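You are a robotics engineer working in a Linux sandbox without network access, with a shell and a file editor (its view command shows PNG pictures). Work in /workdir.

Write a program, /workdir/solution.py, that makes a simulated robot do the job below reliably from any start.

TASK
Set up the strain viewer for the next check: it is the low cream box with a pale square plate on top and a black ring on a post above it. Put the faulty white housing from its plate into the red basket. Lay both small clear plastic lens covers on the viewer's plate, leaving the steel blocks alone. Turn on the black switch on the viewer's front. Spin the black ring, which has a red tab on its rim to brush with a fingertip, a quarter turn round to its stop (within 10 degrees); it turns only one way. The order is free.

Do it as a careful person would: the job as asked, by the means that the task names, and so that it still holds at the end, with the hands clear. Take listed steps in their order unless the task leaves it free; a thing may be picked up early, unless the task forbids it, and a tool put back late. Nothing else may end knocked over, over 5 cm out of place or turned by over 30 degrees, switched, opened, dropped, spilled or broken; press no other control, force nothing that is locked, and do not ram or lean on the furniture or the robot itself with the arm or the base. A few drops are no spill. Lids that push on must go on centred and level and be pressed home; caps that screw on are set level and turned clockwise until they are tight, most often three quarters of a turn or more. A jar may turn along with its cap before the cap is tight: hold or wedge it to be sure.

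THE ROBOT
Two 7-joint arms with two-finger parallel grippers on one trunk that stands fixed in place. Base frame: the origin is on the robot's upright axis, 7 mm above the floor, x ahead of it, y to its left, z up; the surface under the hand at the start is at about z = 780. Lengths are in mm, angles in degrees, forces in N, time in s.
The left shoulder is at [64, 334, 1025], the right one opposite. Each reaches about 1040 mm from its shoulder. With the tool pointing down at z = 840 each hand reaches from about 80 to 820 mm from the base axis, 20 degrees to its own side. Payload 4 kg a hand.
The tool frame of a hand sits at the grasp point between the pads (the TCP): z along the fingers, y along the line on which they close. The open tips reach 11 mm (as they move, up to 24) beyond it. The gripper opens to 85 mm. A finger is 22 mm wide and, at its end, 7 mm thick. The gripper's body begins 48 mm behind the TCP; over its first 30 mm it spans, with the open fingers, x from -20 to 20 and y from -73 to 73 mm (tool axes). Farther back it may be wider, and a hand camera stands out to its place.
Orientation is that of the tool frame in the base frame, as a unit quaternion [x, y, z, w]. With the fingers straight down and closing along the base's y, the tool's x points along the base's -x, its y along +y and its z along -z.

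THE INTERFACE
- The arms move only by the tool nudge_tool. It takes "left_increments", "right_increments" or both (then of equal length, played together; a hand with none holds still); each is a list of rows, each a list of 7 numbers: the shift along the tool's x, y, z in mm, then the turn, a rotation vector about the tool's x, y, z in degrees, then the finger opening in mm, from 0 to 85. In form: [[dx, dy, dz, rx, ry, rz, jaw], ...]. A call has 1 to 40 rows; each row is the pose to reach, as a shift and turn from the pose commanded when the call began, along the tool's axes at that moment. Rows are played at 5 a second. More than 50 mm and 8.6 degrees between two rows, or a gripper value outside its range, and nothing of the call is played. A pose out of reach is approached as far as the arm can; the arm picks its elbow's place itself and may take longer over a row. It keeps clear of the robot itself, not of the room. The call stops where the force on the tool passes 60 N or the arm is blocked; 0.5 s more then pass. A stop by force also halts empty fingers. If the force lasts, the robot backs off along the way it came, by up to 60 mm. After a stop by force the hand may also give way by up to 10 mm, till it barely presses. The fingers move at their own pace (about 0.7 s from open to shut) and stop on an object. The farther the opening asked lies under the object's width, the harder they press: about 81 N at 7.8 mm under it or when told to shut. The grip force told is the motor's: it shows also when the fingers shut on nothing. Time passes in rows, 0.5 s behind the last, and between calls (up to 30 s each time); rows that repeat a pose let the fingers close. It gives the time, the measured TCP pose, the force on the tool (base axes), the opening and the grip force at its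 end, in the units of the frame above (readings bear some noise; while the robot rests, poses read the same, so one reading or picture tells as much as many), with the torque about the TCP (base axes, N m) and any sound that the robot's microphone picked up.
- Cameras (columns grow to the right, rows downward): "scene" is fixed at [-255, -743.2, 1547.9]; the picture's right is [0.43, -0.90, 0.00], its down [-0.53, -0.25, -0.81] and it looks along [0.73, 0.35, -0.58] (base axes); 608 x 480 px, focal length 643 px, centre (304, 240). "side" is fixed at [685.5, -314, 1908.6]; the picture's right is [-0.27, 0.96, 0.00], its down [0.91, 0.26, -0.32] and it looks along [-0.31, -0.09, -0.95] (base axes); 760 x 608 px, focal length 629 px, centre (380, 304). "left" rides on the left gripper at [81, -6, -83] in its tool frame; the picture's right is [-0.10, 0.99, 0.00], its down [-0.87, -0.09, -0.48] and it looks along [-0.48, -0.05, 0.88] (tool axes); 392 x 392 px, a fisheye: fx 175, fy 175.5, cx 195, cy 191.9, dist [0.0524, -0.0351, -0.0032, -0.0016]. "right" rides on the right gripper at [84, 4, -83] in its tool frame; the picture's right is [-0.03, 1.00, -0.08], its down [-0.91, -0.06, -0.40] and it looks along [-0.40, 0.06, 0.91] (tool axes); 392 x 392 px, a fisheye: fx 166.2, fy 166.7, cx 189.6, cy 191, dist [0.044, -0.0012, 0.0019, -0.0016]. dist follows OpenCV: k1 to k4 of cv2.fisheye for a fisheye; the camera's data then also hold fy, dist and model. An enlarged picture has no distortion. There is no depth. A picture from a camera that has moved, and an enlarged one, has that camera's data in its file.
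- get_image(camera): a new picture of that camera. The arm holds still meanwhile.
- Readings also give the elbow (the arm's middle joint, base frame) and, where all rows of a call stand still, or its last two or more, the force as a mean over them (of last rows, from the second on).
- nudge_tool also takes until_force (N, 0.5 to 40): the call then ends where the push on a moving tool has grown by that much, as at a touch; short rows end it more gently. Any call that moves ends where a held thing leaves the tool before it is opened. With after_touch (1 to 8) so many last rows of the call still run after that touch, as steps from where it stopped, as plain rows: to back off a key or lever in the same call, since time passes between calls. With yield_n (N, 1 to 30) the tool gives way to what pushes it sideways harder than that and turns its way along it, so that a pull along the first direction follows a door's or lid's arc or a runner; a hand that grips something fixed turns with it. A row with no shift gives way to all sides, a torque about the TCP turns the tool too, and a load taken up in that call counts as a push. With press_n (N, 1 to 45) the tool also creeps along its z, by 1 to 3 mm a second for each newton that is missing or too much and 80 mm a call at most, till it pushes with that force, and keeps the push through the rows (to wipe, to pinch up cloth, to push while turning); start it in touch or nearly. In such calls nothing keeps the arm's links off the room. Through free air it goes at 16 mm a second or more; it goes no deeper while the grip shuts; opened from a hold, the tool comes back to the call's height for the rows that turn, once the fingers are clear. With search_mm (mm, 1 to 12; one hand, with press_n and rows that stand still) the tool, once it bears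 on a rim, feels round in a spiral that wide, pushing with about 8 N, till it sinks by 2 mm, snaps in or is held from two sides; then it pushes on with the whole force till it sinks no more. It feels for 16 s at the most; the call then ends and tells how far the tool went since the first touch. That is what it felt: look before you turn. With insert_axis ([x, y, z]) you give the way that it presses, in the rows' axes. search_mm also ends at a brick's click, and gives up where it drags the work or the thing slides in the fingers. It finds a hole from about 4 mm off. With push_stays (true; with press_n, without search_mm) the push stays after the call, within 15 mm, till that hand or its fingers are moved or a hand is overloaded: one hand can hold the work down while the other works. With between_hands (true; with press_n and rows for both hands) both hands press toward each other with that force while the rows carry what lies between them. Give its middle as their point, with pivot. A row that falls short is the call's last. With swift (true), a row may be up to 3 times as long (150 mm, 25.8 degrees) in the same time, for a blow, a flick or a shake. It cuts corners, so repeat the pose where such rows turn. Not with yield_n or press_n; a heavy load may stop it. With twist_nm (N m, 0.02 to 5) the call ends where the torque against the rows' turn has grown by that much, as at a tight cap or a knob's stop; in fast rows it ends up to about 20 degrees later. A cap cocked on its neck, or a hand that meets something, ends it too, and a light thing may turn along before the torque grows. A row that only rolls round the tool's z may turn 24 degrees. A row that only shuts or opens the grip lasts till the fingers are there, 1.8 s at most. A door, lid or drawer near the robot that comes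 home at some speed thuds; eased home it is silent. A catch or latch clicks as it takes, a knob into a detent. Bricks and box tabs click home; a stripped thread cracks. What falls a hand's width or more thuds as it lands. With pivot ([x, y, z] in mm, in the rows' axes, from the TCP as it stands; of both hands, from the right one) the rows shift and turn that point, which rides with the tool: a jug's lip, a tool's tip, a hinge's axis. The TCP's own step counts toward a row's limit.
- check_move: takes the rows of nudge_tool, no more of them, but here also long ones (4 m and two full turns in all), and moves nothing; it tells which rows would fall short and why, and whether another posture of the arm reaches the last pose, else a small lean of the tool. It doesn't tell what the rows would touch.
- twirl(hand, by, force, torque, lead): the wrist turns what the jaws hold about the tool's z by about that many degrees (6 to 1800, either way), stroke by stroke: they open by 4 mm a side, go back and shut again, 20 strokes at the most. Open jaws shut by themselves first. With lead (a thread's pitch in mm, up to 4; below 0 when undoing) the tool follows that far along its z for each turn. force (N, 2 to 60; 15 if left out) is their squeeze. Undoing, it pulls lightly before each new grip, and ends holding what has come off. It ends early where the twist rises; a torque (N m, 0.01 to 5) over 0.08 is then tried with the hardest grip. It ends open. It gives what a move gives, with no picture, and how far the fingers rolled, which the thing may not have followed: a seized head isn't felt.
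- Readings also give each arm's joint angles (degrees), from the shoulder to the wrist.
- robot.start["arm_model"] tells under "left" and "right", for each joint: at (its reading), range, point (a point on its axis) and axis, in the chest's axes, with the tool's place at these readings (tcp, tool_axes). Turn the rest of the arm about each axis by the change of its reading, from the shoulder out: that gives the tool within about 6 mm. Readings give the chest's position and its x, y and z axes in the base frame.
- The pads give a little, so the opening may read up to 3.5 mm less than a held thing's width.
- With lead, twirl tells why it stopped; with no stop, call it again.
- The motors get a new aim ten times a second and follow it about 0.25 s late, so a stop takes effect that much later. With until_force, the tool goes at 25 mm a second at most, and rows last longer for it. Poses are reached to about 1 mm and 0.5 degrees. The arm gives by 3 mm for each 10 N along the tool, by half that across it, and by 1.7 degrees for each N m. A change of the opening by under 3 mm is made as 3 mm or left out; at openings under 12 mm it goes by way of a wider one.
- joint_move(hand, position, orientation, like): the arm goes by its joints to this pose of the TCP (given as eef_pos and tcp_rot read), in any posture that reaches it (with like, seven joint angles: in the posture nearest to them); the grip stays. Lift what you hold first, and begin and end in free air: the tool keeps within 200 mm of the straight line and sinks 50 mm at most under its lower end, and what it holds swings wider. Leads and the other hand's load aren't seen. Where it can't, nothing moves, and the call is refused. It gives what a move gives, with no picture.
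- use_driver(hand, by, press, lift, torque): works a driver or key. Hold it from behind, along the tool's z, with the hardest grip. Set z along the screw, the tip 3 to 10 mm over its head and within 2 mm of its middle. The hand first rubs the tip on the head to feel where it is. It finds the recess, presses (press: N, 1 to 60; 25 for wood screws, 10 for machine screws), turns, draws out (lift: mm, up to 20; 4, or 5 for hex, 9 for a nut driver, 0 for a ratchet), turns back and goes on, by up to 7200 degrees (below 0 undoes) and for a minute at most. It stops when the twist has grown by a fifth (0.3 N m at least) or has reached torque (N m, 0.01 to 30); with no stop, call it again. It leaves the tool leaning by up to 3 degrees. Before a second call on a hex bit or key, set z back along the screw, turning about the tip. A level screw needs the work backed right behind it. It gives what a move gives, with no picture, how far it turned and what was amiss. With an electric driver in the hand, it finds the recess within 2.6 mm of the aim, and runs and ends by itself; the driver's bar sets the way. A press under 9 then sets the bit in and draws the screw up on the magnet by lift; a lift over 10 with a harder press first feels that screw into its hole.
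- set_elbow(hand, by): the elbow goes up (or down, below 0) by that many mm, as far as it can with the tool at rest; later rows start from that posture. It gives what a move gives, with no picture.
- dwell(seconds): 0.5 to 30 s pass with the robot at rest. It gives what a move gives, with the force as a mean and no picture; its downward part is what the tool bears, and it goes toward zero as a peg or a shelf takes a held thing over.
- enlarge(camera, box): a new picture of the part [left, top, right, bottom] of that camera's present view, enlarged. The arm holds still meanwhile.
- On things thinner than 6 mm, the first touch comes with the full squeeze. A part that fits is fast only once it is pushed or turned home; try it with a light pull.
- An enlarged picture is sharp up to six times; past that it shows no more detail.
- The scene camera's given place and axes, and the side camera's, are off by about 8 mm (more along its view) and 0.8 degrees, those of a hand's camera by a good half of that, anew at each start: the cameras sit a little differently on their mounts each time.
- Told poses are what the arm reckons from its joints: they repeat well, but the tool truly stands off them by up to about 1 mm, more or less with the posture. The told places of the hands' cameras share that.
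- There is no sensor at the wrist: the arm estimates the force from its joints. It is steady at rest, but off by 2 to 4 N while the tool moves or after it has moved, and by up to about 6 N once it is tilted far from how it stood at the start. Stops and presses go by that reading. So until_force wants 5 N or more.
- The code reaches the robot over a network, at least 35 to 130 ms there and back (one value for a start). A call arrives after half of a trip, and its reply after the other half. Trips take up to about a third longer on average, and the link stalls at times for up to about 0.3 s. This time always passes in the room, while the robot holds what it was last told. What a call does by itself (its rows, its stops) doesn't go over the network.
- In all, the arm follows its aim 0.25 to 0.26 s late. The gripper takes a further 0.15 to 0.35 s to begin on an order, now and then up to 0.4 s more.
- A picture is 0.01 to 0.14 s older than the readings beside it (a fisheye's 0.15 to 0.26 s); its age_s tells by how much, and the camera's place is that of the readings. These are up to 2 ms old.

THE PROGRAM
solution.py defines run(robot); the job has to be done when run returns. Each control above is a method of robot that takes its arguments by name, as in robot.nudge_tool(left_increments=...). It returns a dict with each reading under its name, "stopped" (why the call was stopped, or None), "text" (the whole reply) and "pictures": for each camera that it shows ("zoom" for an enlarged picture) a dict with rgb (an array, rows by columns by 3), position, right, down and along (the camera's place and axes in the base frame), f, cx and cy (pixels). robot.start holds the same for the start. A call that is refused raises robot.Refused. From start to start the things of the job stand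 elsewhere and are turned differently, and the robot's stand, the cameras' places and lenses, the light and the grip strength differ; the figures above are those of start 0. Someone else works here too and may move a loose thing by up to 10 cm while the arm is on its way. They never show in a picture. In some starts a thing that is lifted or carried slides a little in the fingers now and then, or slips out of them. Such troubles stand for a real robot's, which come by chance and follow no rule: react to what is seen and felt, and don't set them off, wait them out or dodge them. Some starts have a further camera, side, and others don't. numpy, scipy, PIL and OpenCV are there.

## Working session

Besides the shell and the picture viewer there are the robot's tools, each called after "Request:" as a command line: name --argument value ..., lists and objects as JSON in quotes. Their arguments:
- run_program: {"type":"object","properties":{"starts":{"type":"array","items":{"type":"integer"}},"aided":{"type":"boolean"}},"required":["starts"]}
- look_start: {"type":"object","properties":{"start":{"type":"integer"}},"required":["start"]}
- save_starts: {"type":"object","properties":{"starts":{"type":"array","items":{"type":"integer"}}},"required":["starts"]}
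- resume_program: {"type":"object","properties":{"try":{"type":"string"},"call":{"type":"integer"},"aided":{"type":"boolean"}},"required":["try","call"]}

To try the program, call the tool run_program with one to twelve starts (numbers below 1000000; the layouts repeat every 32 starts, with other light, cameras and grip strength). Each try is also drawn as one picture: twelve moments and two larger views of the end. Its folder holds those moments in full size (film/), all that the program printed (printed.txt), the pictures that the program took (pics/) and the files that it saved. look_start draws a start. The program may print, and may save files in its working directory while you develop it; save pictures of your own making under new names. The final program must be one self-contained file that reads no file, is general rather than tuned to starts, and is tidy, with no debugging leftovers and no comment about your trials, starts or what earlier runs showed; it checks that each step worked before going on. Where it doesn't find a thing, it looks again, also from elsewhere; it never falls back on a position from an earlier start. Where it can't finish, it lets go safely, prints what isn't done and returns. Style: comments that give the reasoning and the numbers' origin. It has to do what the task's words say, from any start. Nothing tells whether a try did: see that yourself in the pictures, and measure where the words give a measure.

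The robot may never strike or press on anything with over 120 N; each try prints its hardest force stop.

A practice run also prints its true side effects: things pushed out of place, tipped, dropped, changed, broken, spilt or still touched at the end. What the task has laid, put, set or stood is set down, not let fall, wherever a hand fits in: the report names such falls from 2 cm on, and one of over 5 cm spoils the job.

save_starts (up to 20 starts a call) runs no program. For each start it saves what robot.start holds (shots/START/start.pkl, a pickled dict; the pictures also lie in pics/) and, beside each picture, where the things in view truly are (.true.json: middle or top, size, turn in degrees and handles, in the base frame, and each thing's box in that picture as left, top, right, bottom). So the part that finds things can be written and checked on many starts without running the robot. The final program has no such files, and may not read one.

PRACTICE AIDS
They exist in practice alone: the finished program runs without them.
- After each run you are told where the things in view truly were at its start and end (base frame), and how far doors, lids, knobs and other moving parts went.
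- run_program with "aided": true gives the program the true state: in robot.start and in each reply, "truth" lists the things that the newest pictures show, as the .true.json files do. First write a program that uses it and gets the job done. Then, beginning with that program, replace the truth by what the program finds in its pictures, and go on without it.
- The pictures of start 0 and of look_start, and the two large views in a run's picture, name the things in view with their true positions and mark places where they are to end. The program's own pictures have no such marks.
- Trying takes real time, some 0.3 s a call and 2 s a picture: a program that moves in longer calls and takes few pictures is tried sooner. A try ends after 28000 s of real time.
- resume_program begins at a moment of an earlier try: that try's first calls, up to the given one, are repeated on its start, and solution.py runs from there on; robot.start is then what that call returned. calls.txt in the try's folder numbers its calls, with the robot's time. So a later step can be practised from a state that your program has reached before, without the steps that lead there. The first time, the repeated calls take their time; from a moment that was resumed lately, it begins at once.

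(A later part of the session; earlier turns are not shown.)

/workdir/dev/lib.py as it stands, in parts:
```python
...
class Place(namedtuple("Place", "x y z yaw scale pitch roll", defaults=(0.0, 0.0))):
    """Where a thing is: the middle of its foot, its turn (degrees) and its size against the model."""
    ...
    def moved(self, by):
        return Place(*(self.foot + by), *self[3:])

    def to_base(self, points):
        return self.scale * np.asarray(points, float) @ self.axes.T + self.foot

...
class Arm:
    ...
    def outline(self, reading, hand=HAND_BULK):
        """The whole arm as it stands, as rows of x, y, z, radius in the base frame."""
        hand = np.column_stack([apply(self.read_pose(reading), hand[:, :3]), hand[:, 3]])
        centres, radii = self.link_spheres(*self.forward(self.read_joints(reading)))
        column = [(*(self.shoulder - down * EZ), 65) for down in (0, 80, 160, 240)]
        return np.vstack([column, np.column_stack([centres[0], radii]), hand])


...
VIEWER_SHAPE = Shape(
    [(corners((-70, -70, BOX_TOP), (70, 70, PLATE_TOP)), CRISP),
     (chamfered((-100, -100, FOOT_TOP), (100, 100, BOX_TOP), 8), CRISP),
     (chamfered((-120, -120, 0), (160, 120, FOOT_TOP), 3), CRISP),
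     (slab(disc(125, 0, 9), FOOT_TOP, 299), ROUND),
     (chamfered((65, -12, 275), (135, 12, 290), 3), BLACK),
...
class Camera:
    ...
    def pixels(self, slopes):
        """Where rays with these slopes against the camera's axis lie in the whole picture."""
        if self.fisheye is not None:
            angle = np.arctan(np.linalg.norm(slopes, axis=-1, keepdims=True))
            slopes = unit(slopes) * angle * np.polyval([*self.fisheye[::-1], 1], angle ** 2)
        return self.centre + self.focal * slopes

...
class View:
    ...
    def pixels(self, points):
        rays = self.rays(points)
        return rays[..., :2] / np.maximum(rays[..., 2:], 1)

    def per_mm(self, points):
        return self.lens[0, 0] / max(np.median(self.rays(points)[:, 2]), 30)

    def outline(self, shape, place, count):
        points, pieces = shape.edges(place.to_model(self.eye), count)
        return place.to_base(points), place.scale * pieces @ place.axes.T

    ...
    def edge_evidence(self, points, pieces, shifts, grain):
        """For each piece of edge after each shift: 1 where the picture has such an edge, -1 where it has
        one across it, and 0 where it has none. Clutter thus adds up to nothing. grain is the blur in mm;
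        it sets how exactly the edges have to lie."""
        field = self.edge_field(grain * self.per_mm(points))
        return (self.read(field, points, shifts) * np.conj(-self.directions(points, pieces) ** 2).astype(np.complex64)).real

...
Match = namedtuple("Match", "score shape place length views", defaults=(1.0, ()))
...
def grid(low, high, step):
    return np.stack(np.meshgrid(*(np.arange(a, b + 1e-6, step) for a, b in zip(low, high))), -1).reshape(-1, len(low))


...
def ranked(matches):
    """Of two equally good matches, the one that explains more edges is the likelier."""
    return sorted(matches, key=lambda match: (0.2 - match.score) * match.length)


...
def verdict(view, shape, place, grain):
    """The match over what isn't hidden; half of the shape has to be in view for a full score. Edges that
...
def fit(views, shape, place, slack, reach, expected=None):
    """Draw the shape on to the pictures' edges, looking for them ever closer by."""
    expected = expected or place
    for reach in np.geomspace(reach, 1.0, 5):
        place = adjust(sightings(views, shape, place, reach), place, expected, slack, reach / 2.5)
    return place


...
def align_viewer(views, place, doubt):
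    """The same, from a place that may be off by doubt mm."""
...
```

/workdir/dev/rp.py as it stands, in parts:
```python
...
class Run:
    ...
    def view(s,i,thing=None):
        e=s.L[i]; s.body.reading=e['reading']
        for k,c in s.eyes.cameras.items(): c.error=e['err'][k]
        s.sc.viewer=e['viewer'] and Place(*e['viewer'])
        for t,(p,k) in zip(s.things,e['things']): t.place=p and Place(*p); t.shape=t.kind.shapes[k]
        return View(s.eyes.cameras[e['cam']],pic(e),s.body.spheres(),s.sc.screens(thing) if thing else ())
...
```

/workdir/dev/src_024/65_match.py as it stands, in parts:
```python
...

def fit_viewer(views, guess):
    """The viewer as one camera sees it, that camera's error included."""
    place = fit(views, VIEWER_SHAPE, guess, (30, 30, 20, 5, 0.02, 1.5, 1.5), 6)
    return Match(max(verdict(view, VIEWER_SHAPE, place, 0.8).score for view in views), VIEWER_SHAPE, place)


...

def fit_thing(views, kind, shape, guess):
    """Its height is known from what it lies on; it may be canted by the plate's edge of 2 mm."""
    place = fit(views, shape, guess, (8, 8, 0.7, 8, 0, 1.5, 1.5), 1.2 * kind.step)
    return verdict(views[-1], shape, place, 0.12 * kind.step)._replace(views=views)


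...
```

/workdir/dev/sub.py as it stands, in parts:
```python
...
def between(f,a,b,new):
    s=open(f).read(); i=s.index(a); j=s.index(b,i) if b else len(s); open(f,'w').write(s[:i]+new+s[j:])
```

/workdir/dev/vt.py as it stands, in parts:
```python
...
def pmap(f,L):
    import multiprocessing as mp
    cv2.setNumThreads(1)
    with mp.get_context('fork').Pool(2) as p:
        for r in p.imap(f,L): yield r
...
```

```bash
cd /workdir/dev && export OMP_NUM_THREADS=1 OPENBLAS_NUM_THREADS=1 && cat > t1.py <<'E'
from rp import *
def align2(views,place,doubt):
    m=align_viewer(views,place,doubt)
    if m.score>.55: return m
    # finer second sweep
    shifts=grid([-8]*3,[8]*3,2); starts=[]
    for turn in (-1,0,1):
        turned=m.place._replace(yaw=m.place.yaw+turn,pitch=0,roll=0)
        ev=sum(v.edge_evidence(*v.outline(VIEWER_SHAPE,turned,200),shifts,0.8).sum(1) for v in views)
        starts.append(turned.moved(shifts[ev.argmax()]))
    return ranked([m,*(fv(views,s,3) for s in starts)])[0]
def fv(views,guess,reach):
    place=fit(views,VIEWER_SHAPE,guess,(30,30,20,5,0.02,1.5,1.5),reach)
    return Match(max(verdict(view,VIEWER_SHAPE,place,0.8).score for view in views),VIEWER_SHAPE,place)
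def align3(views,place,doubt):
    shifts, starts = grid([-doubt] * 3, [doubt] * 3, 5), []
    for turn in (-3, 0, 3):
        turned = place._replace(yaw=place.yaw + turn)
        evidence = sum(view.edge_evidence(*view.outline(VIEWER_SHAPE, turned, 200), shifts, 2).sum(1) for view in views)
        starts.append(turned.moved(shifts[evidence.argmax()]))
    return ranked(fv(views,s,reach) for s in starts for reach in (6,3))[0]
def one(run):
    r=Run(run); out=[]; g=None
    idx=[i for i,e in enumerate(r.L) if e['viewer'] and e['cam'] in('left','right')][:(14 if '204' in run else 6)]
    for i in idx[::2]:
        V=[r.view(i),r.view(i+1)]; p=r.sc.viewer; d=70 if i==idx[0] else 30
        m0=align_viewer(V,p,d)
        V=[r.view(i),r.view(i+1)]
        for v in V: g=g or 290/np.percentile(v.rgb.mean(2),75); v.rgb=np.clip(v.rgb*g,0,255).round()
        P=VIEWER_SHAPE.points; s=''
        for m in (align_viewer(V,p,d),fv(V,m0.place,6),fv(V,m0.place,3),align2(V,p,d),align3(V,p,d)):
            e=np.median(np.linalg.norm(V[0].pixels(m.place.to_base(P))-V[0].pixels(m0.place.to_base(P)),axis=1))/V[0].per_mm(m.place.to_base(P))
            if not s and e<.5: break
            s+=f' {m.score:.2f}/{e:.1f}'
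        if s: out.append(s)
    return run,out
for o in pmap(one,['024_start150','024_start156','024_start157','028_start204','028_start208','028_start211']): print(*o)
E
python3 t1.py
```

```text
024_start150 [' 0.52/3.9 0.66/0.0 0.66/0.0 0.66/0.0 0.52/3.9']
024_start156 [' 0.39/3.1 0.51/0.1 0.51/0.1 0.50/0.2 0.39/3.1']
024_start157 [' 0.36/3.9 0.53/0.1 0.53/0.1 0.53/0.1 0.37/5.2', ' 0.42/0.8 0.57/0.0 0.57/0.0 0.57/0.0 0.43/3.3']
028_start204 [' 0.34/5.0 0.47/0.1 0.47/0.1 0.47/0.1 0.34/5.0', ' 0.27/2.9 0.31/0.6 0.31/0.6 0.33/0.4 0.27/2.9', ' 0.39/2.4 0.40/0.2 0.40/0.2 0.40/0.2 0.39/2.4', ' 0.35/4.2 0.40/0.5 0.40/0.5 0.40/0.5 0.35/2.2']
028_start208 [' 0.41/2.9 0.54/0.1 0.54/0.1 0.54/0.1 0.41/2.9']
028_start211 [' 0.39/0.6 0.39/0.6 0.39/0.6 0.41/0.7 0.39/0.6', ' 0.37/3.0 0.45/0.2 0.45/0.2 0.45/0.2 0.37/3.0']
```

```bash
cd /workdir/dev && export OMP_NUM_THREADS=1 OPENBLAS_NUM_THREADS=1 && cat > e.py <<'E'
from sub import *
between('src/65_match.py','def fit_viewer(','def fit_thing(','''def fit_viewer(views, guess, reach=6):
    """The viewer as one camera sees it, that camera's error included."""
    place = fit(views, VIEWER_SHAPE, guess, (30, 30, 20, 5, 0.02, 1.5, 1.5), reach)
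    return Match(max(verdict(view, VIEWER_SHAPE, place, 0.8).score for view in views), VIEWER_SHAPE, place)


def align_viewer(views, place, doubt):
    """The same, from a place that may be off by doubt mm. The bevels give the viewer many parallel
    edges, and a fit may catch the wrong ones; a second, finer sweep sets that right."""
    matches = []
    for size, step, turn in ((doubt, 5, 3), (8, 2, 1)):
        shifts = grid([-size] * 3, [size] * 3, step)
        for yaw in (place.yaw - turn, place.yaw, place.yaw + turn):
            turned = Place(*place.foot, yaw, place.scale)
            evidence = sum(view.edge_evidence(*view.outline(VIEWER_SHAPE, turned, 200), shifts, 0.4 * step).sum(1)
                           for view in views)
            matches = ranked([*matches, fit_viewer(views, turned.moved(shifts[evidence.argmax()]), step + 1)])
        place = matches[0].place
    return matches[0]


''')
E
python3 e.py && ./build.sh dbg.py && cat > t1.py <<'E'
from rp import *
def old(views, place, doubt):
    shifts, starts = grid([-doubt] * 3, [doubt] * 3, 5), []
    for turn in (-3, 0, 3):
        turned = place._replace(yaw=place.yaw + turn)
        evidence = sum(view.edge_evidence(*view.outline(VIEWER_SHAPE, turned, 200), shifts, 2).sum(1) for view in views)
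        starts.append(turned.moved(shifts[evidence.argmax()]))
    return ranked(fit_viewer(views, start) for start in starts)[0]
def one(run):
    try: r=Run(run)
    except Exception: return []
    out=[]
    idx=[i for i,e in enumerate(r.L) if e['viewer'] and e['cam'] in('left','right') and 'file' in e][:6]
    for i in idx[::2]:
        V=[r.view(i),r.view(i+1)]; p=r.sc.viewer; d=70 if i==idx[0] else 30
        m0=old(V,p,d); m=align_viewer(V,p,d); P=VIEWER_SHAPE.points
        e=np.median(np.linalg.norm(V[0].pixels(m.place.to_base(P))-V[0].pixels(m0.place.to_base(P)),axis=1))/V[0].per_mm(m.place.to_base(P))
        out.append((run,i,m0.score,m.score,e))
    return out
A=[x for o in pmap(one,[d.split('/')[-1] for d in sorted(glob.glob('/workdir/runs/02[0478]_*')+glob.glob('/workdir/runs/01[568]_*'))]) for x in o]
print(len(A),np.percentile([a[2:4] for a in A],[0,5,50],axis=0).ravel())
for a in A:
    if a[4]>.6: print(a[0],a[1],np.array(a[2:]))
E
python3 t1.py
```

```text
165 [0.4  0.41 0.53 0.55 0.67 0.67]
024_start135 2 [0.47 0.59 3.63]
024_start143 2 [0.4  0.41 1.5 ]
027_start214 2 [0.52 0.64 2.47]
028_start208 2 [0.45 0.64 1.76]
```

Request:
run_program --starts '[224,225,226,227,228,229,230,231,212,213,239,219]'

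```text
start 224: the program ran to its end; ended at 335 s after 185 calls; force stops 0; side effects: none; picture: runs/029_start224/film.png
truly, at the start (base frame, mm): faulty housing middle [436.0, -486.0, 878.0], turned 85.0 degrees; reject basket middle [495.0, -230.0, 809.0], turned 141.0 degrees; sample lens cover middle [592.0, -719.0, 788.0], turned -80.0 degrees; strain viewer stage top [497.0, -538.0, 868.0], turned -93.0 degrees; dull lens cover middle [719.0, -381.0, 788.0], turned 10.0 degrees; strain viewer switch middle [389.0, -533.0, 830.0], turned to 0.0 degrees (shut 0.0, open 90.0); strain viewer filter ring middle [490.0, -538.0, 1052.0], turned to 0.0 degrees (shut 0.0, open 90.0); thickness gauge plunger middle [508.0, -11.0, 1022.0], slid to -0.0 (shut 0.0, open 43.0); light booth light selector middle [539.0, 305.0, 1211.0], turned to 0.0 degrees (shut 0.0, open 120.0)
truly, at the end (base frame, mm): faulty housing middle [496.0, -230.0, 792.0], turned -128.0 degrees; reject basket middle [495.0, -230.0, 809.0], turned 141.0 degrees; sample lens cover middle [469.0, -564.0, 876.0], turned -33.0 degrees; strain viewer stage top [497.0, -538.0, 868.0], turned -93.0 degrees; dull lens cover middle [527.0, -512.0, 876.0], turned -33.0 degrees; strain viewer switch middle [389.0, -533.0, 830.0], turned to 90.0 degrees (shut 0.0, open 90.0); strain viewer filter ring middle [492.0, -540.0, 1052.0], turned to 90.0 degrees (shut 0.0, open 90.0); light booth light selector middle [539.0, 305.0, 1211.0], turned to 0.0 degrees (shut 0.0, open 120.0)
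truly, parts that move: strain viewer switch turns from 0 (shut) to 90 (open) degrees: 0 at the start, 0 to 90 on the way, 90 at the end; strain viewer filter ring turns from 0 (shut) to 90 (open) degrees: 0 at the start, 0 to 90 on the way, 90 at the end; thickness gauge plunger slides from 0 (shut) to 43 (open) mm: -0 at the start, -0 to -0 on the way, -0 at the end; light booth light selector turns from 0 (shut) to 120 (open) degrees: 0 at the start, 0 to 0 on the way, 0 at the end; test bench third drawer slides from 0 (shut) to 330 (open) mm: 0 at the start, 0 to 0 on the way, 0 at the end
The strain viewer is set up.

start 225: the program ran to its end; ended at 330 s after 209 calls; force stops 0; side effects: none; picture: runs/029_start225/film.png
truly, at the start (base frame, mm): faulty housing middle [661.0, -592.0, 991.0], turned -99.0 degrees; reject basket middle [485.0, -177.0, 917.0], turned 176.0 degrees; sample lens cover middle [536.0, -799.0, 893.0], turned 21.0 degrees; strain viewer stage top [595.0, -549.0, 983.0], turned -88.0 degrees; dull lens cover middle [533.0, -329.0, 893.0], turned -60.0 degrees; strain viewer switch middle [473.0, -554.0, 940.0], turned to 0.0 degrees (shut 0.0, open 90.0); strain viewer filter ring middle [587.0, -549.0, 1190.0], turned to 0.0 degrees (shut 0.0, open 90.0); colour record sheet middle [397.0, 554.0, 885.0], its own corners [[307.0, 656.0, 884.0], [337.0, 432.0, 884.0], [486.0, 452.0, 884.0], [457.0, 676.0, 884.0]], 100% lying open; thickness gauge plunger middle [551.0, 43.0, 1156.0], slid to -0.0 (shut 0.0, open 49.0)
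truly, at the end (base frame, mm): faulty housing middle [483.0, -163.0, 898.0], turned -82.0 degrees; reject basket middle [485.0, -177.0, 917.0], turned 176.0 degrees; sample lens cover middle [627.0, -579.0, 992.0], turned 32.0 degrees; strain viewer stage top [595.0, -549.0, 983.0], turned -88.0 degrees; dull lens cover middle [564.0, -518.0, 992.0], turned -85.0 degrees; strain viewer switch middle [473.0, -554.0, 940.0], turned to 90.0 degrees (shut 0.0, open 90.0); strain viewer filter ring middle [590.0, -552.0, 1190.0], turned to 90.0 degrees (shut 0.0, open 90.0); colour record sheet middle [397.0, 554.0, 885.0], its own corners [[307.0, 656.0, 884.0], [337.0, 432.0, 884.0], [486.0, 452.0, 884.0], [457.0, 676.0, 884.0]], 100% lying open; thickness gauge plunger middle [551.0, 43.0, 1156.0], slid to -0.0 (shut 0.0, open 49.0)
truly, parts that move: strain viewer switch turns from 0 (shut) to 90 (open) degrees: 0 at the start, 0 to 90 on the way, 90 at the end; strain viewer filter ring turns from 0 (shut) to 90 (open) degrees: 0 at the start, 0 to 90 on the way, 90 at the end; thickness gauge plunger slides from 0 (shut) to 49 (open) mm: -0 at the start, -0 to -0 on the way, -0 at the end; test bench third drawer slides from 0 (shut) to 371 (open) mm: 0 at the start, 0 to 0 on the way, 0 at the end
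The strain viewer is set up.

start 226: the program ran to its end; ended at 309 s after 193 calls; force stops 0; side effects: none; picture: runs/029_start226/film.png
truly, at the start (base frame, mm): faulty housing middle [556.0, -522.0, 977.0], turned -149.0 degrees; reject basket middle [435.0, -216.0, 901.0], turned -8.0 degrees; sample lens cover middle [308.0, -772.0, 878.0], turned -54.0 degrees; strain viewer stage top [509.0, -572.0, 966.0], turned -92.0 degrees; dull lens cover middle [891.0, -401.0, 878.0], turned -144.0 degrees; strain viewer switch middle [389.0, -567.0, 924.0], turned to 0.0 degrees (shut 0.0, open 90.0); strain viewer filter ring middle [501.0, -571.0, 1170.0], turned to 0.0 degrees (shut 0.0, open 90.0); colour record sheet middle [406.0, 524.0, 870.0], its own corners [[327.0, 632.0, 869.0], [337.0, 410.0, 869.0], [485.0, 417.0, 869.0], [475.0, 639.0, 869.0]], 100% lying open; thickness gauge plunger middle [515.0, 11.0, 1137.0], slid to -0.0 (shut 0.0, open 48.0)
truly, at the end (base frame, mm): faulty housing middle [429.0, -215.0, 883.0], turned -96.0 degrees; reject basket middle [435.0, -216.0, 901.0], turned -8.0 degrees; sample lens cover middle [476.0, -602.0, 975.0], turned -47.0 degrees; strain viewer stage top [509.0, -572.0, 966.0], turned -92.0 degrees; dull lens cover middle [541.0, -542.0, 975.0], turned 147.0 degrees; strain viewer switch middle [389.0, -567.0, 924.0], turned to 90.0 degrees (shut 0.0, open 90.0); strain viewer filter ring middle [504.0, -574.0, 1170.0], turned to 90.0 degrees (shut 0.0, open 90.0); colour record sheet middle [406.0, 524.0, 870.0], its own corners [[327.0, 632.0, 869.0], [337.0, 410.0, 869.0], [485.0, 417.0, 869.0], [475.0, 639.0, 869.0]], 100% lying open; thickness gauge plunger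 middle [515.0, 11.0, 1137.0], slid to -0.0 (shut 0.0, open 48.0)
truly, parts that move: strain viewer switch turns from 0 (shut) to 90 (open) degrees: 0 at the start, 0 to 90 on the way, 90 at the end; strain viewer filter ring turns from 0 (shut) to 90 (open) degrees: 0 at the start, 0 to 90 on the way, 90 at the end; thickness gauge plunger slides from 0 (shut) to 48 (open) mm: -0 at the start, -0 to -0 on the way, -0 at the end; test bench third drawer slides from 0 (shut) to 365 (open) mm: 0 at the start, 0 to 0 on the way, 0 at the end
The strain viewer is set up.

start 227: the program ran to its end; ended at 375 s after 199 calls; force stops 0; side effects: none; picture: runs/029_start227/film.png
truly, at the start (base frame, mm): faulty housing middle [499.0, -473.0, 948.0], turned -49.0 degrees; reject basket middle [859.0, -626.0, 874.0], turned -175.0 degrees; sample lens cover middle [671.0, -264.0, 851.0], turned 17.0 degrees; strain viewer stage top [567.0, -481.0, 938.0], turned 135.0 degrees; dull lens cover middle [397.0, -626.0, 851.0], turned -111.0 degrees; strain viewer switch middle [650.0, -398.0, 896.0], turned to 0.0 degrees (shut 0.0, open 90.0); strain viewer filter ring middle [572.0, -475.0, 1136.0], turned to 0.0 degrees (shut 0.0, open 90.0); force test stand down button middle [525.0, 520.0, 924.0], slid to -0.0 (shut 0.0, open 4.0); force test stand crosshead middle [469.0, 701.0, 1176.0], slid to 0.0 (shut 0.0, open 114.0)
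truly, at the end (base frame, mm): faulty housing middle [860.0, -629.0, 856.0], turned 4.0 degrees; reject basket middle [859.0, -626.0, 874.0], turned -175.0 degrees; sample lens cover middle [567.0, -438.0, 946.0], turned -1.0 degrees; strain viewer stage top [567.0, -481.0, 938.0], turned 135.0 degrees; dull lens cover middle [567.0, -523.0, 946.0], turned -90.0 degrees; strain viewer switch middle [650.0, -398.0, 896.0], turned to 90.0 degrees (shut 0.0, open 90.0); strain viewer filter ring middle [569.0, -475.0, 1136.0], turned to 90.0 degrees (shut 0.0, open 90.0); force test stand down button middle [525.0, 520.0, 924.0], slid to -0.0 (shut 0.0, open 4.0); force test stand crosshead middle [469.0, 701.0, 1176.0], slid to 0.0 (shut 0.0, open 114.0)
truly, parts that move: strain viewer switch turns from 0 (shut) to 90 (open) degrees: 0 at the start, 0 to 90 on the way, 90 at the end; strain viewer filter ring turns from 0 (shut) to 90 (open) degrees: 0 at the start, 0 to 90 on the way, 90 at the end; force test stand down button slides from 0 (shut) to 4 (open) mm: -0 at the start, -0 to -0 on the way, -0 at the end; force test stand crosshead slides from 0 (shut) to 114 (open) mm: 0 at the start, 0 to 0 on the way, 0 at the end; test bench third drawer slides from 0 (shut) to 356 (open) mm: 0 at the start, 0 to 0 on the way, 0 at the end; thickness gauge plunger slides from 0 (shut) to 46 (open) mm: -0 at the start, -0 to -0 on the way, -0 at the end
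The strain viewer is set up.

start 228: the program crashed; ended at 111 s after 66 calls; force stops 0; side effects: the hand isn't clear of short shot; faulty housing was let fall 3 cm into its place; picture: runs/029_start228/film.png
truly, at the start (base frame, mm): faulty housing middle [539.0, -435.0, 964.0], turned 16.0 degrees; reject basket middle [316.0, -64.0, 890.0], turned 111.0 degrees; sample lens cover middle [561.0, -668.0, 866.0], turned -132.0 degrees; strain viewer stage top [510.0, -489.0, 954.0], turned -88.0 degrees; dull lens cover middle [727.0, -273.0, 866.0], turned 48.0 degrees; strain viewer switch middle [392.0, -494.0, 912.0], turned to 0.0 degrees (shut 0.0, open 90.0); strain viewer filter ring middle [502.0, -489.0, 1154.0], turned to 0.0 degrees (shut 0.0, open 90.0); thickness gauge plunger middle [470.0, 83.0, 1122.0], slid to -0.0 (shut 0.0, open 47.0); colour record sheet middle [322.0, 578.0, 858.0], its own corners [[236.0, 678.0, 858.0], [263.0, 460.0, 858.0], [408.0, 479.0, 858.0], [381.0, 696.0, 858.0]], 100% lying open
truly, at the end (base frame, mm): faulty housing middle [277.0, -22.0, 872.0], turned 142.0 degrees; reject basket middle [316.0, -64.0, 890.0], turned 111.0 degrees; sample lens cover middle [561.0, -668.0, 866.0], turned -132.0 degrees; strain viewer stage top [510.0, -489.0, 954.0], turned -88.0 degrees; dull lens cover middle [727.0, -273.0, 866.0], turned 48.0 degrees; strain viewer switch middle [392.0, -494.0, 912.0], turned to 0.0 degrees (shut 0.0, open 90.0); strain viewer filter ring middle [502.0, -489.0, 1154.0], turned to 0.0 degrees (shut 0.0, open 90.0); thickness gauge plunger middle [470.0, 83.0, 1122.0], slid to -0.0 (shut 0.0, open 47.0); colour record sheet middle [322.0, 578.0,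 858.0], its own corners [[236.0, 678.0, 858.0], [263.0, 460.0, 858.0], [408.0, 479.0, 858.0], [381.0, 696.0, 858.0]], 100% lying open; duster middle [722.0, -98.0, 859.0], its own corners [[804.0, -2.0, 859.0], [630.0, -15.0, 859.0], [642.0, -189.0, 859.0], [816.0, -176.0, 859.0]], 100% lying open
truly, parts that move: strain viewer switch turns from 0 (shut) to 90 (open) degrees: 0 at the start, 0 to 0 on the way, 0 at the end; strain viewer filter ring turns from 0 (shut) to 90 (open) degrees: 0 at the start, 0 to 0 on the way, 0 at the end; thickness gauge plunger slides from 0 (shut) to 47 (open) mm: -0 at the start, -0 to -0 on the way, -0 at the end; test bench third drawer slides from 0 (shut) to 359 (open) mm: 0 at the start, 0 to 0 on the way, 0 at the end
date({what: self.attempt(what, step) for what, step in steps.items()})
                       ~~~~~~~~~~~~^^^^^^^^^^^^
  File "solution.py", line 2016, in attempt
    step()
    ~~~~^^
  File "solution.py", line 1936, in bin_housing
    self.bring(scene.housing, lambda: scene.in_basket(scene.housing.place), scene.basket_spots, basket_unmoved)
    ~~~~~~~~~~^^^^^^^^^^^^^^^^^^^^^^^^^^^^^^^^^^^^^^^^^^^^^^^^^^^^^^^^^^^^^^^^^^^^^^^^^^^^^^^^^^^^^^^^^^^^^^^^^
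  File "solution.py", line 1915, in bring
    move()
    ~~~~^^
  File "solution.py", line 1848, in carry
    self.put(thing, grip, spots, still_there)
    ~~~~~~~~^^^^^^^^^^^^^^^^^^^^^^^^^^^^^^^^^
  File "solution.py", line 1807, in put
    if still_there():
       ~~~~~~~~~~~^^
  File "solution.py", line 1931, in basket_unmoved
    basket_seen()
    ~~~~~~~~~~~^^
  File "solution.py", line 1926, in basket_seen
    return scene.basket.place and self.eyes.confirm(scene.basket) or self.eyes.find_anywhere(scene.basket)
                                  ~~~~~~~~~~~~~~~~~^^^^^^^^^^^^^^
  File "solution.py", line 2107, in g
    i,j=len(S),len(FT); t0=time.process_time(); r=f(*a); Z=S[i:]; say(name,info(r,*a),(Z if len(Z)<6 else f'{len(Z)} tiles {sorted(Z)[::-1][:4]}') or FT[j:] or '',f'cpu {time.process_time()-t0:.0f}'); return r
                                                  ~^^^^
  File "solution.py", line 1510, in confirm
    match = fit_thing([*earlier, view], kind, thing.shape, place)
  File "solution.py", line 2090, in ft2
    m=ft(*a); FT.append(round(float(m.score),2)); LOG[-1]['best']=(m.score,SH.index(m.shape),tuple(m.place)); return m
  File "solution.py", line 1384, in fit_thing
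    place = fit(views, shape, guess, (8, 8, 0.7, 8, 0, 1.5, 1.5), 1.2 * kind.step)
  File "solution.py", line 1344, in fit
    place = adjust(sightings(views, shape, place, reach), place, expected, slack, reach / 2.5)
                   ~~~~~~~~~^^^^^^^^^^^^^^^^^^^^^^^^^^^^
  File "solution.py", line 1308, in sightings
    points, pieces = view.outline(shape, place, int(60 + 1.5 * shape.size.max()))
                     ~~~~~~~~~~~~^^^^^^^^^^^^^^^^^^^^^^^^^^^^^^^^^^^^^^^^^^^^^^^^
  File "solution.py", line 1122, in outline
    points, pieces = shape.edges(place.to_model(self.eye), count)
                     ~~~~~~~~~~~^^^^^^^^^^^^^^^^^^^^^^^^^^^^^^^^^
  File "solution.py", line 373, in edges
    ways = unit(last - first)[edge]
           ~~~~~~~~~~~~~~~~~~^^^^^^
IndexError: index -1 is out of bounds for axis 0 with size 0

start 229: the program ran to its end; ended at 417 s after 220 calls; force stops 0; side effects: none; picture: runs/029_start229/film.png
truly, at the start (base frame, mm): faulty housing middle [583.0, -384.0, 869.0], turned -6.0 degrees; reject basket middle [398.0, -159.0, 801.0], turned 9.0 degrees; sample lens cover middle [443.0, -605.0, 780.0], turned 51.0 degrees; strain viewer stage top [529.0, -448.0, 860.0], turned -84.0 degrees; dull lens cover middle [877.0, -226.0, 780.0], turned -66.0 degrees; strain viewer switch middle [422.0, -460.0, 822.0], turned to 0.0 degrees (shut 0.0, open 90.0); strain viewer filter ring middle [522.0, -449.0, 1042.0], turned to 0.0 degrees (shut 0.0, open 90.0); thickness gauge plunger middle [456.0, 69.0, 1012.0], slid to -0.0 (shut 0.0, open 43.0)
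truly, at the end (base frame, mm): faulty housing middle [401.0, -159.0, 785.0], turned 88.0 degrees; reject basket middle [398.0, -159.0, 801.0], turned 9.0 degrees; sample lens cover middle [505.0, -479.0, 867.0], turned 66.0 degrees; strain viewer stage top [529.0, -448.0, 860.0], turned -84.0 degrees; dull lens cover middle [554.0, -417.0, 867.0], turned 171.0 degrees; strain viewer switch middle [422.0, -460.0, 822.0], turned to 90.0 degrees (shut 0.0, open 90.0); strain viewer filter ring middle [525.0, -451.0, 1042.0], turned to 90.0 degrees (shut 0.0, open 90.0); colour record sheet middle [291.0, 510.0, 773.0], its own corners [[206.0, 595.0, 772.0], [245.0, 399.0, 772.0], [376.0, 425.0, 772.0], [337.0, 621.0, 772.0]], 100% lying open
truly, parts that move: strain viewer switch turns from 0 (shut) to 90 (open) degrees: 0 at the start, 0 to 90 on the way, 90 at the end; strain viewer filter ring turns from 0 (shut) to 90 (open) degrees: 0 at the start, 0 to 90 on the way, 90 at the end; thickness gauge plunger slides from 0 (shut) to 43 (open) mm: -0 at the start, -0 to -0 on the way, -0 at the end; test bench third drawer slides from 0 (shut) to 327 (open) mm: 0 at the start, 0 to 0 on the way, 0 at the end
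Trying again: the fingers missed the lens cover.
The strain viewer is set up.

start 230: the program ran to its end; ended at 344 s after 210 calls; force stops 0; side effects: none; picture: runs/029_start230/film.png
truly, at the start (base frame, mm): faulty housing middle [721.0, -526.0, 967.0], turned -101.0 degrees; reject basket middle [496.0, -287.0, 892.0], turned 14.0 degrees; sample lens cover middle [480.0, -650.0, 868.0], turned 95.0 degrees; strain viewer stage top [669.0, -545.0, 957.0], turned -84.0 degrees; dull lens cover middle [782.0, -298.0, 868.0], turned -13.0 degrees; strain viewer switch middle [550.0, -558.0, 915.0], turned to 0.0 degrees (shut 0.0, open 90.0); strain viewer filter ring middle [661.0, -546.0, 1158.0], turned to 0.0 degrees (shut 0.0, open 90.0); light booth light selector middle [566.0, 374.0, 1333.0], turned to 0.0 degrees (shut 0.0, open 120.0); colour record sheet middle [405.0, 515.0, 860.0], its own corners [[311.0, 609.0, 860.0], [354.0, 393.0, 860.0], [498.0, 421.0, 860.0], [455.0, 638.0, 860.0]], 100% lying open; thickness gauge plunger middle [588.0, 28.0, 1126.0], slid to -0.0 (shut 0.0, open 47.0)
truly, at the end (base frame, mm): faulty housing middle [499.0, -306.0, 874.0], turned -75.0 degrees; reject basket middle [496.0, -287.0, 892.0], turned 14.0 degrees; sample lens cover middle [636.0, -519.0, 965.0], turned 126.0 degrees; strain viewer stage top [669.0, -545.0, 957.0], turned -84.0 degrees; dull lens cover middle [696.0, -510.0, 965.0], turned -99.0 degrees; strain viewer switch middle [550.0, -558.0, 915.0], turned to 90.0 degrees (shut 0.0, open 90.0); strain viewer filter ring middle [664.0, -548.0, 1158.0], turned to 90.0 degrees (shut 0.0, open 90.0); light booth light selector middle [566.0, 374.0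, 1333.0], turned to 0.0 degrees (shut 0.0, open 120.0); colour record sheet middle [405.0, 515.0, 860.0], its own corners [[311.0, 609.0, 860.0], [354.0, 393.0, 860.0], [498.0, 421.0, 860.0], [455.0, 638.0, 860.0]], 100% lying open; thickness gauge plunger middle [588.0, 28.0, 1126.0], slid to -0.0 (shut 0.0, open 47.0)
truly, parts that move: strain viewer switch turns from 0 (shut) to 90 (open) degrees: 0 at the start, 0 to 90 on the way, 90 at the end; strain viewer filter ring turns from 0 (shut) to 90 (open) degrees: 0 at the start, 0 to 90 on the way, 90 at the end; light booth light selector turns from 0 (shut) to 120 (open) degrees: 0 at the start, 0 to 0 on the way, 0 at the end; thickness gauge plunger slides from 0 (shut) to 47 (open) mm: -0 at the start, -0 to -0 on the way, -0 at the end; test bench third drawer slides from 0 (shut) to 362 (open) mm: 0 at the start, 0 to 0 on the way, 0 at the end
Trying again: the housing isn't seen where it was.
The strain viewer is set up.

start 231: the program ran to its end; ended at 411 s after 246 calls; force stops 0; side effects: none; picture: runs/029_start231/film.png
truly, at the start (base frame, mm): faulty housing middle [686.0, -536.0, 877.0], turned 136.0 degrees; reject basket middle [594.0, -269.0, 809.0], turned 31.0 degrees; sample lens cover middle [693.0, -747.0, 787.0], turned 114.0 degrees; strain viewer stage top [643.0, -584.0, 868.0], turned -86.0 degrees; dull lens cover middle [826.0, -586.0, 787.0], turned 6.0 degrees; strain viewer switch middle [536.0, -592.0, 829.0], turned to 0.0 degrees (shut 0.0, open 90.0); strain viewer filter ring middle [636.0, -584.0, 1051.0], turned to 0.0 degrees (shut 0.0, open 90.0); thickness gauge plunger middle [587.0, -62.0, 1021.0], slid to -0.0 (shut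 0.0, open 43.0); light booth light selector middle [577.0, 252.0, 1209.0], turned to 0.0 degrees (shut 0.0, open 120.0)
truly, at the end (base frame, mm): faulty housing middle [596.0, -270.0, 792.0], turned 141.0 degrees; reject basket middle [594.0, -269.0, 809.0], turned 31.0 degrees; sample lens cover middle [618.0, -613.0, 875.0], turned 139.0 degrees; strain viewer stage top [643.0, -584.0, 868.0], turned -86.0 degrees; dull lens cover middle [618.0, -563.0, 875.0], turned -46.0 degrees; strain viewer switch middle [536.0, -592.0, 829.0], turned to 90.0 degrees (shut 0.0, open 90.0); strain viewer filter ring middle [638.0, -586.0, 1051.0], turned to 90.0 degrees (shut 0.0, open 90.0); light booth light selector middle [577.0, 252.0, 1209.0], turned to 0.0 degrees (shut 0.0, open 120.0); colour record sheet middle [435.0, 385.0, 780.0], its own corners [[353.0, 473.0, 780.0], [385.0, 275.0, 780.0], [517.0, 297.0, 780.0], [484.0, 494.0, 780.0]], 100% lying open
truly, parts that move: strain viewer switch turns from 0 (shut) to 90 (open) degrees: 0 at the start, 0 to 90 on the way, 90 at the end; strain viewer filter ring turns from 0 (shut) to 90 (open) degrees: 0 at the start, 0 to 90 on the way, 90 at the end; thickness gauge plunger slides from 0 (shut) to 43 (open) mm: -0 at the start, -0 to -0 on the way, -0 at the end; light booth light selector turns from 0 (shut) to 120 (open) degrees: 0 at the start, 0 to 0 on the way, 0 at the end; test bench third drawer slides from 0 (shut) to 328 (open) mm: 0 at the start, 0 to 0 on the way, 0 at the end
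The strain viewer is set up.

start 212: the program ran to its end; ended at 348 s after 185 calls; force stops 0; side effects: none; picture: runs/029_start212/film.png
truly, at the start (base frame, mm): faulty housing middle [428.0, -527.0, 958.0], turned 112.0 degrees; reject basket middle [475.0, -282.0, 884.0], turned -13.0 degrees; sample lens cover middle [394.0, -748.0, 861.0], turned 127.0 degrees; strain viewer stage top [492.0, -555.0, 947.0], turned -92.0 degrees; dull lens cover middle [657.0, -312.0, 861.0], turned 139.0 degrees; strain viewer switch middle [376.0, -550.0, 906.0], turned to 0.0 degrees (shut 0.0, open 90.0); strain viewer filter ring middle [484.0, -555.0, 1145.0], turned to 0.0 degrees (shut 0.0, open 90.0); colour record sheet middle [392.0, 510.0, 853.0], its own corners [[315.0, 615.0, 853.0], [325.0, 399.0, 853.0], [469.0, 406.0, 853.0], [459.0, 622.0, 853.0]], 100% lying open; thickness gauge plunger middle [498.0, 12.0, 1113.0], slid to -0.0 (shut 0.0, open 46.0)
truly, at the end (base frame, mm): faulty housing middle [524.0, -292.0, 866.0], turned 167.0 degrees; reject basket middle [475.0, -282.0, 884.0], turned -13.0 degrees; sample lens cover middle [460.0, -584.0, 956.0], turned 147.0 degrees; strain viewer stage top [492.0, -555.0, 947.0], turned -92.0 degrees; dull lens cover middle [523.0, -525.0, 956.0], turned 84.0 degrees; strain viewer switch middle [376.0, -550.0, 906.0], turned to 90.0 degrees (shut 0.0, open 90.0); strain viewer filter ring middle [487.0, -557.0, 1145.0], turned to 90.0 degrees (shut 0.0, open 90.0); colour record sheet middle [392.0, 510.0, 853.0], its own corners [[315.0, 615.0, 853.0], [325.0, 399.0, 853.0], [469.0, 406.0, 853.0], [459.0, 622.0, 853.0]], 100% lying open; thickness gauge plunger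 middle [498.0, 12.0, 1113.0], slid to -0.0 (shut 0.0, open 46.0)
truly, parts that move: strain viewer switch turns from 0 (shut) to 90 (open) degrees: 0 at the start, 0 to 90 on the way, 90 at the end; strain viewer filter ring turns from 0 (shut) to 90 (open) degrees: 0 at the start, 0 to 90 on the way, 90 at the end; thickness gauge plunger slides from 0 (shut) to 46 (open) mm: -0 at the start, -0 to -0 on the way, -0 at the end; test bench third drawer slides from 0 (shut) to 355 (open) mm: 0 at the start, 0 to 0 on the way, 0 at the end
The strain viewer is set up.

start 213: the program ran to its end; ended at 374 s after 251 calls; force stops 0; side effects: none; picture: runs/029_start213/film.png
truly, at the start (base frame, mm): faulty housing middle [555.0, -493.0, 981.0], turned -136.0 degrees; reject basket middle [425.0, -245.0, 904.0], turned -10.0 degrees; sample lens cover middle [298.0, -772.0, 880.0], turned 54.0 degrees; strain viewer stage top [527.0, -515.0, 970.0], turned -88.0 degrees; dull lens cover middle [819.0, -511.0, 880.0], turned -50.0 degrees; strain viewer switch middle [406.0, -519.0, 927.0], turned to 0.0 degrees (shut 0.0, open 90.0); strain viewer filter ring middle [519.0, -515.0, 1175.0], turned to 0.0 degrees (shut 0.0, open 90.0); light booth light selector middle [499.0, 425.0, 1353.0], turned to 0.0 degrees (shut 0.0, open 120.0); thickness gauge plunger middle [493.0, 72.0, 1142.0], slid to -0.0 (shut 0.0, open 48.0); colour record sheet middle [347.0, 581.0, 872.0], its own corners [[260.0, 684.0, 872.0], [286.0, 461.0, 872.0], [434.0, 478.0, 872.0], [409.0, 701.0, 872.0]], 100% lying open
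truly, at the end (base frame, mm): faulty housing middle [432.0, -148.0, 885.0], turned 82.0 degrees; reject basket middle [434.0, -148.0, 904.0], turned -9.0 degrees; sample lens cover middle [496.0, -548.0, 978.0], turned 61.0 degrees; strain viewer stage top [527.0, -515.0, 970.0], turned -88.0 degrees; dull lens cover middle [557.0, -484.0, 978.0], turned -89.0 degrees; strain viewer switch middle [406.0, -519.0, 927.0], turned to 90.0 degrees (shut 0.0, open 90.0); strain viewer filter ring middle [521.0, -518.0, 1175.0], turned to 90.0 degrees (shut 0.0, open 90.0); light booth light selector middle [499.0, 425.0, 1353.0], turned to 0.0 degrees (shut 0.0, open 120.0); thickness gauge plunger middle [493.0, 72.0, 1142.0], slid to -0.0 (shut 0.0, open 48.0); colour record sheet middle [347.0, 581.0, 872.0], its own corners [[260.0, 684.0, 872.0], [286.0, 461.0, 872.0], [434.0, 478.0, 872.0], [409.0, 701.0, 872.0]], 100% lying open
truly, parts that move: strain viewer switch turns from 0 (shut) to 90 (open) degrees: 0 at the start, 0 to 90 on the way, 90 at the end; strain viewer filter ring turns from 0 (shut) to 90 (open) degrees: 0 at the start, 0 to 90 on the way, 90 at the end; light booth light selector turns from 0 (shut) to 120 (open) degrees: 0 at the start, 0 to 0 on the way, 0 at the end; thickness gauge plunger slides from 0 (shut) to 48 (open) mm: -0 at the start, -0 to -0 on the way, -0 at the end; test bench third drawer slides from 0 (shut) to 368 (open) mm: 0 at the start, 0 to 0 on the way, 0 at the end
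The strain viewer is set up.

start 239: the program crashed; ended at 117 s after 66 calls; force stops 0; side effects: the hand isn't clear of short shot; picture: runs/029_start239/film.png
truly, at the start (base frame, mm): faulty housing middle [302.0, -669.0, 997.0], turned 30.0 degrees; reject basket middle [349.0, -941.0, 920.0], turned 10.0 degrees; sample lens cover middle [162.0, -464.0, 896.0], turned 146.0 degrees; strain viewer stage top [278.0, -725.0, 986.0], turned 96.0 degrees; dull lens cover middle [54.0, -879.0, 896.0], turned 33.0 degrees; strain viewer switch middle [399.0, -713.0, 943.0], turned to 0.0 degrees (shut 0.0, open 90.0); strain viewer filter ring middle [286.0, -725.0, 1194.0], turned to 0.0 degrees (shut 0.0, open 90.0)
truly, at the end (base frame, mm): faulty housing middle [304.0, -976.0, 901.0], turned 39.0 degrees; reject basket middle [349.0, -941.0, 920.0], turned 10.0 degrees; sample lens cover middle [162.0, -464.0, 896.0], turned 146.0 degrees; strain viewer stage top [278.0, -725.0, 986.0], turned 96.0 degrees; dull lens cover middle [54.0, -879.0, 896.0], turned 33.0 degrees; strain viewer switch middle [399.0, -713.0, 943.0], turned to 0.0 degrees (shut 0.0, open 90.0); strain viewer filter ring middle [286.0, -725.0, 1194.0], turned to 0.0 degrees (shut 0.0, open 90.0); duster middle [82.0, -1143.0, 888.0], its own corners [[3.0, -1247.0, 888.0], [182.0, -1223.0, 888.0], [160.0, -1043.0, 888.0], [-19.0, -1068.0, 888.0]], 100% lying open; test bench third drawer middle [370.0, -727.0, 750.0], slid to 0.0 (shut 0.0, open 372.0); thickness gauge plunger middle [354.0, -1315.0, 1160.0], slid to -0.0 (shut 0.0, open 49.0)
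truly, parts that move: strain viewer switch turns from 0 (shut) to 90 (open) degrees: 0 at the start, 0 to 0 on the way, 0 at the end; strain viewer filter ring turns from 0 (shut) to 90 (open) degrees: 0 at the start, 0 to 0 on the way, 0 at the end; test bench third drawer slides from 0 (shut) to 372 (open) mm: 0 at the start, 0 to 0 on the way, 0 at the end; thickness gauge plunger slides from 0 (shut) to 49 (open) mm: -0 at the start, -0 to -0 on the way, -0 at the end
date({what: self.attempt(what, step) for what, step in steps.items()})
                       ~~~~~~~~~~~~^^^^^^^^^^^^
  File "solution.py", line 2016, in attempt
    step()
    ~~~~^^
  File "solution.py", line 1936, in bin_housing
    self.bring(scene.housing, lambda: scene.in_basket(scene.housing.place), scene.basket_spots, basket_unmoved)
    ~~~~~~~~~~^^^^^^^^^^^^^^^^^^^^^^^^^^^^^^^^^^^^^^^^^^^^^^^^^^^^^^^^^^^^^^^^^^^^^^^^^^^^^^^^^^^^^^^^^^^^^^^^^
  File "solution.py", line 1915, in bring
    move()
    ~~~~^^
  File "solution.py", line 1848, in carry
    self.put(thing, grip, spots, still_there)
    ~~~~~~~~^^^^^^^^^^^^^^^^^^^^^^^^^^^^^^^^^
  File "solution.py", line 1807, in put
    if still_there():
       ~~~~~~~~~~~^^
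  File "solution.py", line 1931, in basket_unmoved
    basket_seen()
    ~~~~~~~~~~~^^
  File "solution.py", line 1926, in basket_seen
    return scene.basket.place and self.eyes.confirm(scene.basket) or self.eyes.find_anywhere(scene.basket)
                                  ~~~~~~~~~~~~~~~~~^^^^^^^^^^^^^^
  File "solution.py", line 2107, in g
    i,j=len(S),len(FT); t0=time.process_time(); r=f(*a); Z=S[i:]; say(name,info(r,*a),(Z if len(Z)<6 else f'{len(Z)} tiles {sorted(Z)[::-1][:4]}') or FT[j:] or '',f'cpu {time.process_time()-t0:.0f}'); return r
                                                  ~^^^^
  File "solution.py", line 1510, in confirm
    match = fit_thing([*earlier, view], kind, thing.shape, place)
  File "solution.py", line 2090, in ft2
    m=ft(*a); FT.append(round(float(m.score),2)); LOG[-1]['best']=(m.score,SH.index(m.shape),tuple(m.place)); return m
  File "solution.py", line 1384, in fit_thing
    place = fit(views, shape, guess, (8, 8, 0.7, 8, 0, 1.5, 1.5), 1.2 * kind.step)
  File "solution.py", line 1344, in fit
    place = adjust(sightings(views, shape, place, reach), place, expected, slack, reach / 2.5)
                   ~~~~~~~~~^^^^^^^^^^^^^^^^^^^^^^^^^^^^
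  File "solution.py", line 1308, in sightings
    points, pieces = view.outline(shape, place, int(60 + 1.5 * shape.size.max()))
                     ~~~~~~~~~~~~^^^^^^^^^^^^^^^^^^^^^^^^^^^^^^^^^^^^^^^^^^^^^^^^
  File "solution.py", line 1122, in outline
    points, pieces = shape.edges(place.to_model(self.eye), count)
                     ~~~~~~~~~~~^^^^^^^^^^^^^^^^^^^^^^^^^^^^^^^^^
  File "solution.py", line 373, in edges
    ways = unit(last - first)[edge]
           ~~~~~~~~~~~~~~~~~~^^^^^^
IndexError: index -1 is out of bounds for axis 0 with size 0

start 219: the program ran to its end; ended at 376 s after 249 calls; force stops 0; side effects: none; picture: runs/029_start219/film.png
truly, at the start (base frame, mm): faulty housing middle [693.0, 480.0, 972.0], turned -96.0 degrees; reject basket middle [809.0, 658.0, 897.0], turned 78.0 degrees; sample lens cover middle [509.0, 358.0, 874.0], turned -18.0 degrees; strain viewer stage top [663.0, 418.0, 962.0], turned -139.0 degrees; dull lens cover middle [927.0, 199.0, 874.0], turned -39.0 degrees; strain viewer switch middle [585.0, 507.0, 920.0], turned to 0.0 degrees (shut 0.0, open 90.0); strain viewer filter ring middle [658.0, 424.0, 1163.0], turned to 0.0 degrees (shut 0.0, open 90.0)
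truly, at the end (base frame, mm): faulty housing middle [807.0, 665.0, 879.0], turned -23.0 degrees; reject basket middle [809.0, 658.0, 897.0], turned 78.0 degrees; sample lens cover middle [621.0, 420.0, 970.0], turned -4.0 degrees; strain viewer stage top [663.0, 418.0, 962.0], turned -139.0 degrees; dull lens cover middle [660.0, 376.0, 970.0], turned 11.0 degrees; strain viewer switch middle [585.0, 507.0, 920.0], turned to 90.0 degrees (shut 0.0, open 90.0); strain viewer filter ring middle [658.0, 420.0, 1163.0], turned to 90.0 degrees (shut 0.0, open 90.0)
truly, parts that move: strain viewer switch turns from 0 (shut) to 90 (open) degrees: 0 at the start, 0 to 90 on the way, 90 at the end; strain viewer filter ring turns from 0 (shut) to 90 (open) degrees: 0 at the start, 0 to 90 on the way, 90 at the end; test bench third drawer slides from 0 (shut) to 361 (open) mm: 0 at the start, 0 to 0 on the way, 0 at the end; thickness gauge plunger slides from 0 (shut) to 47 (open) mm: -0 at the start, -0 to -0 on the way, -0 at the end
Trying again: the fingers missed the housing.
The strain viewer is set up.
```

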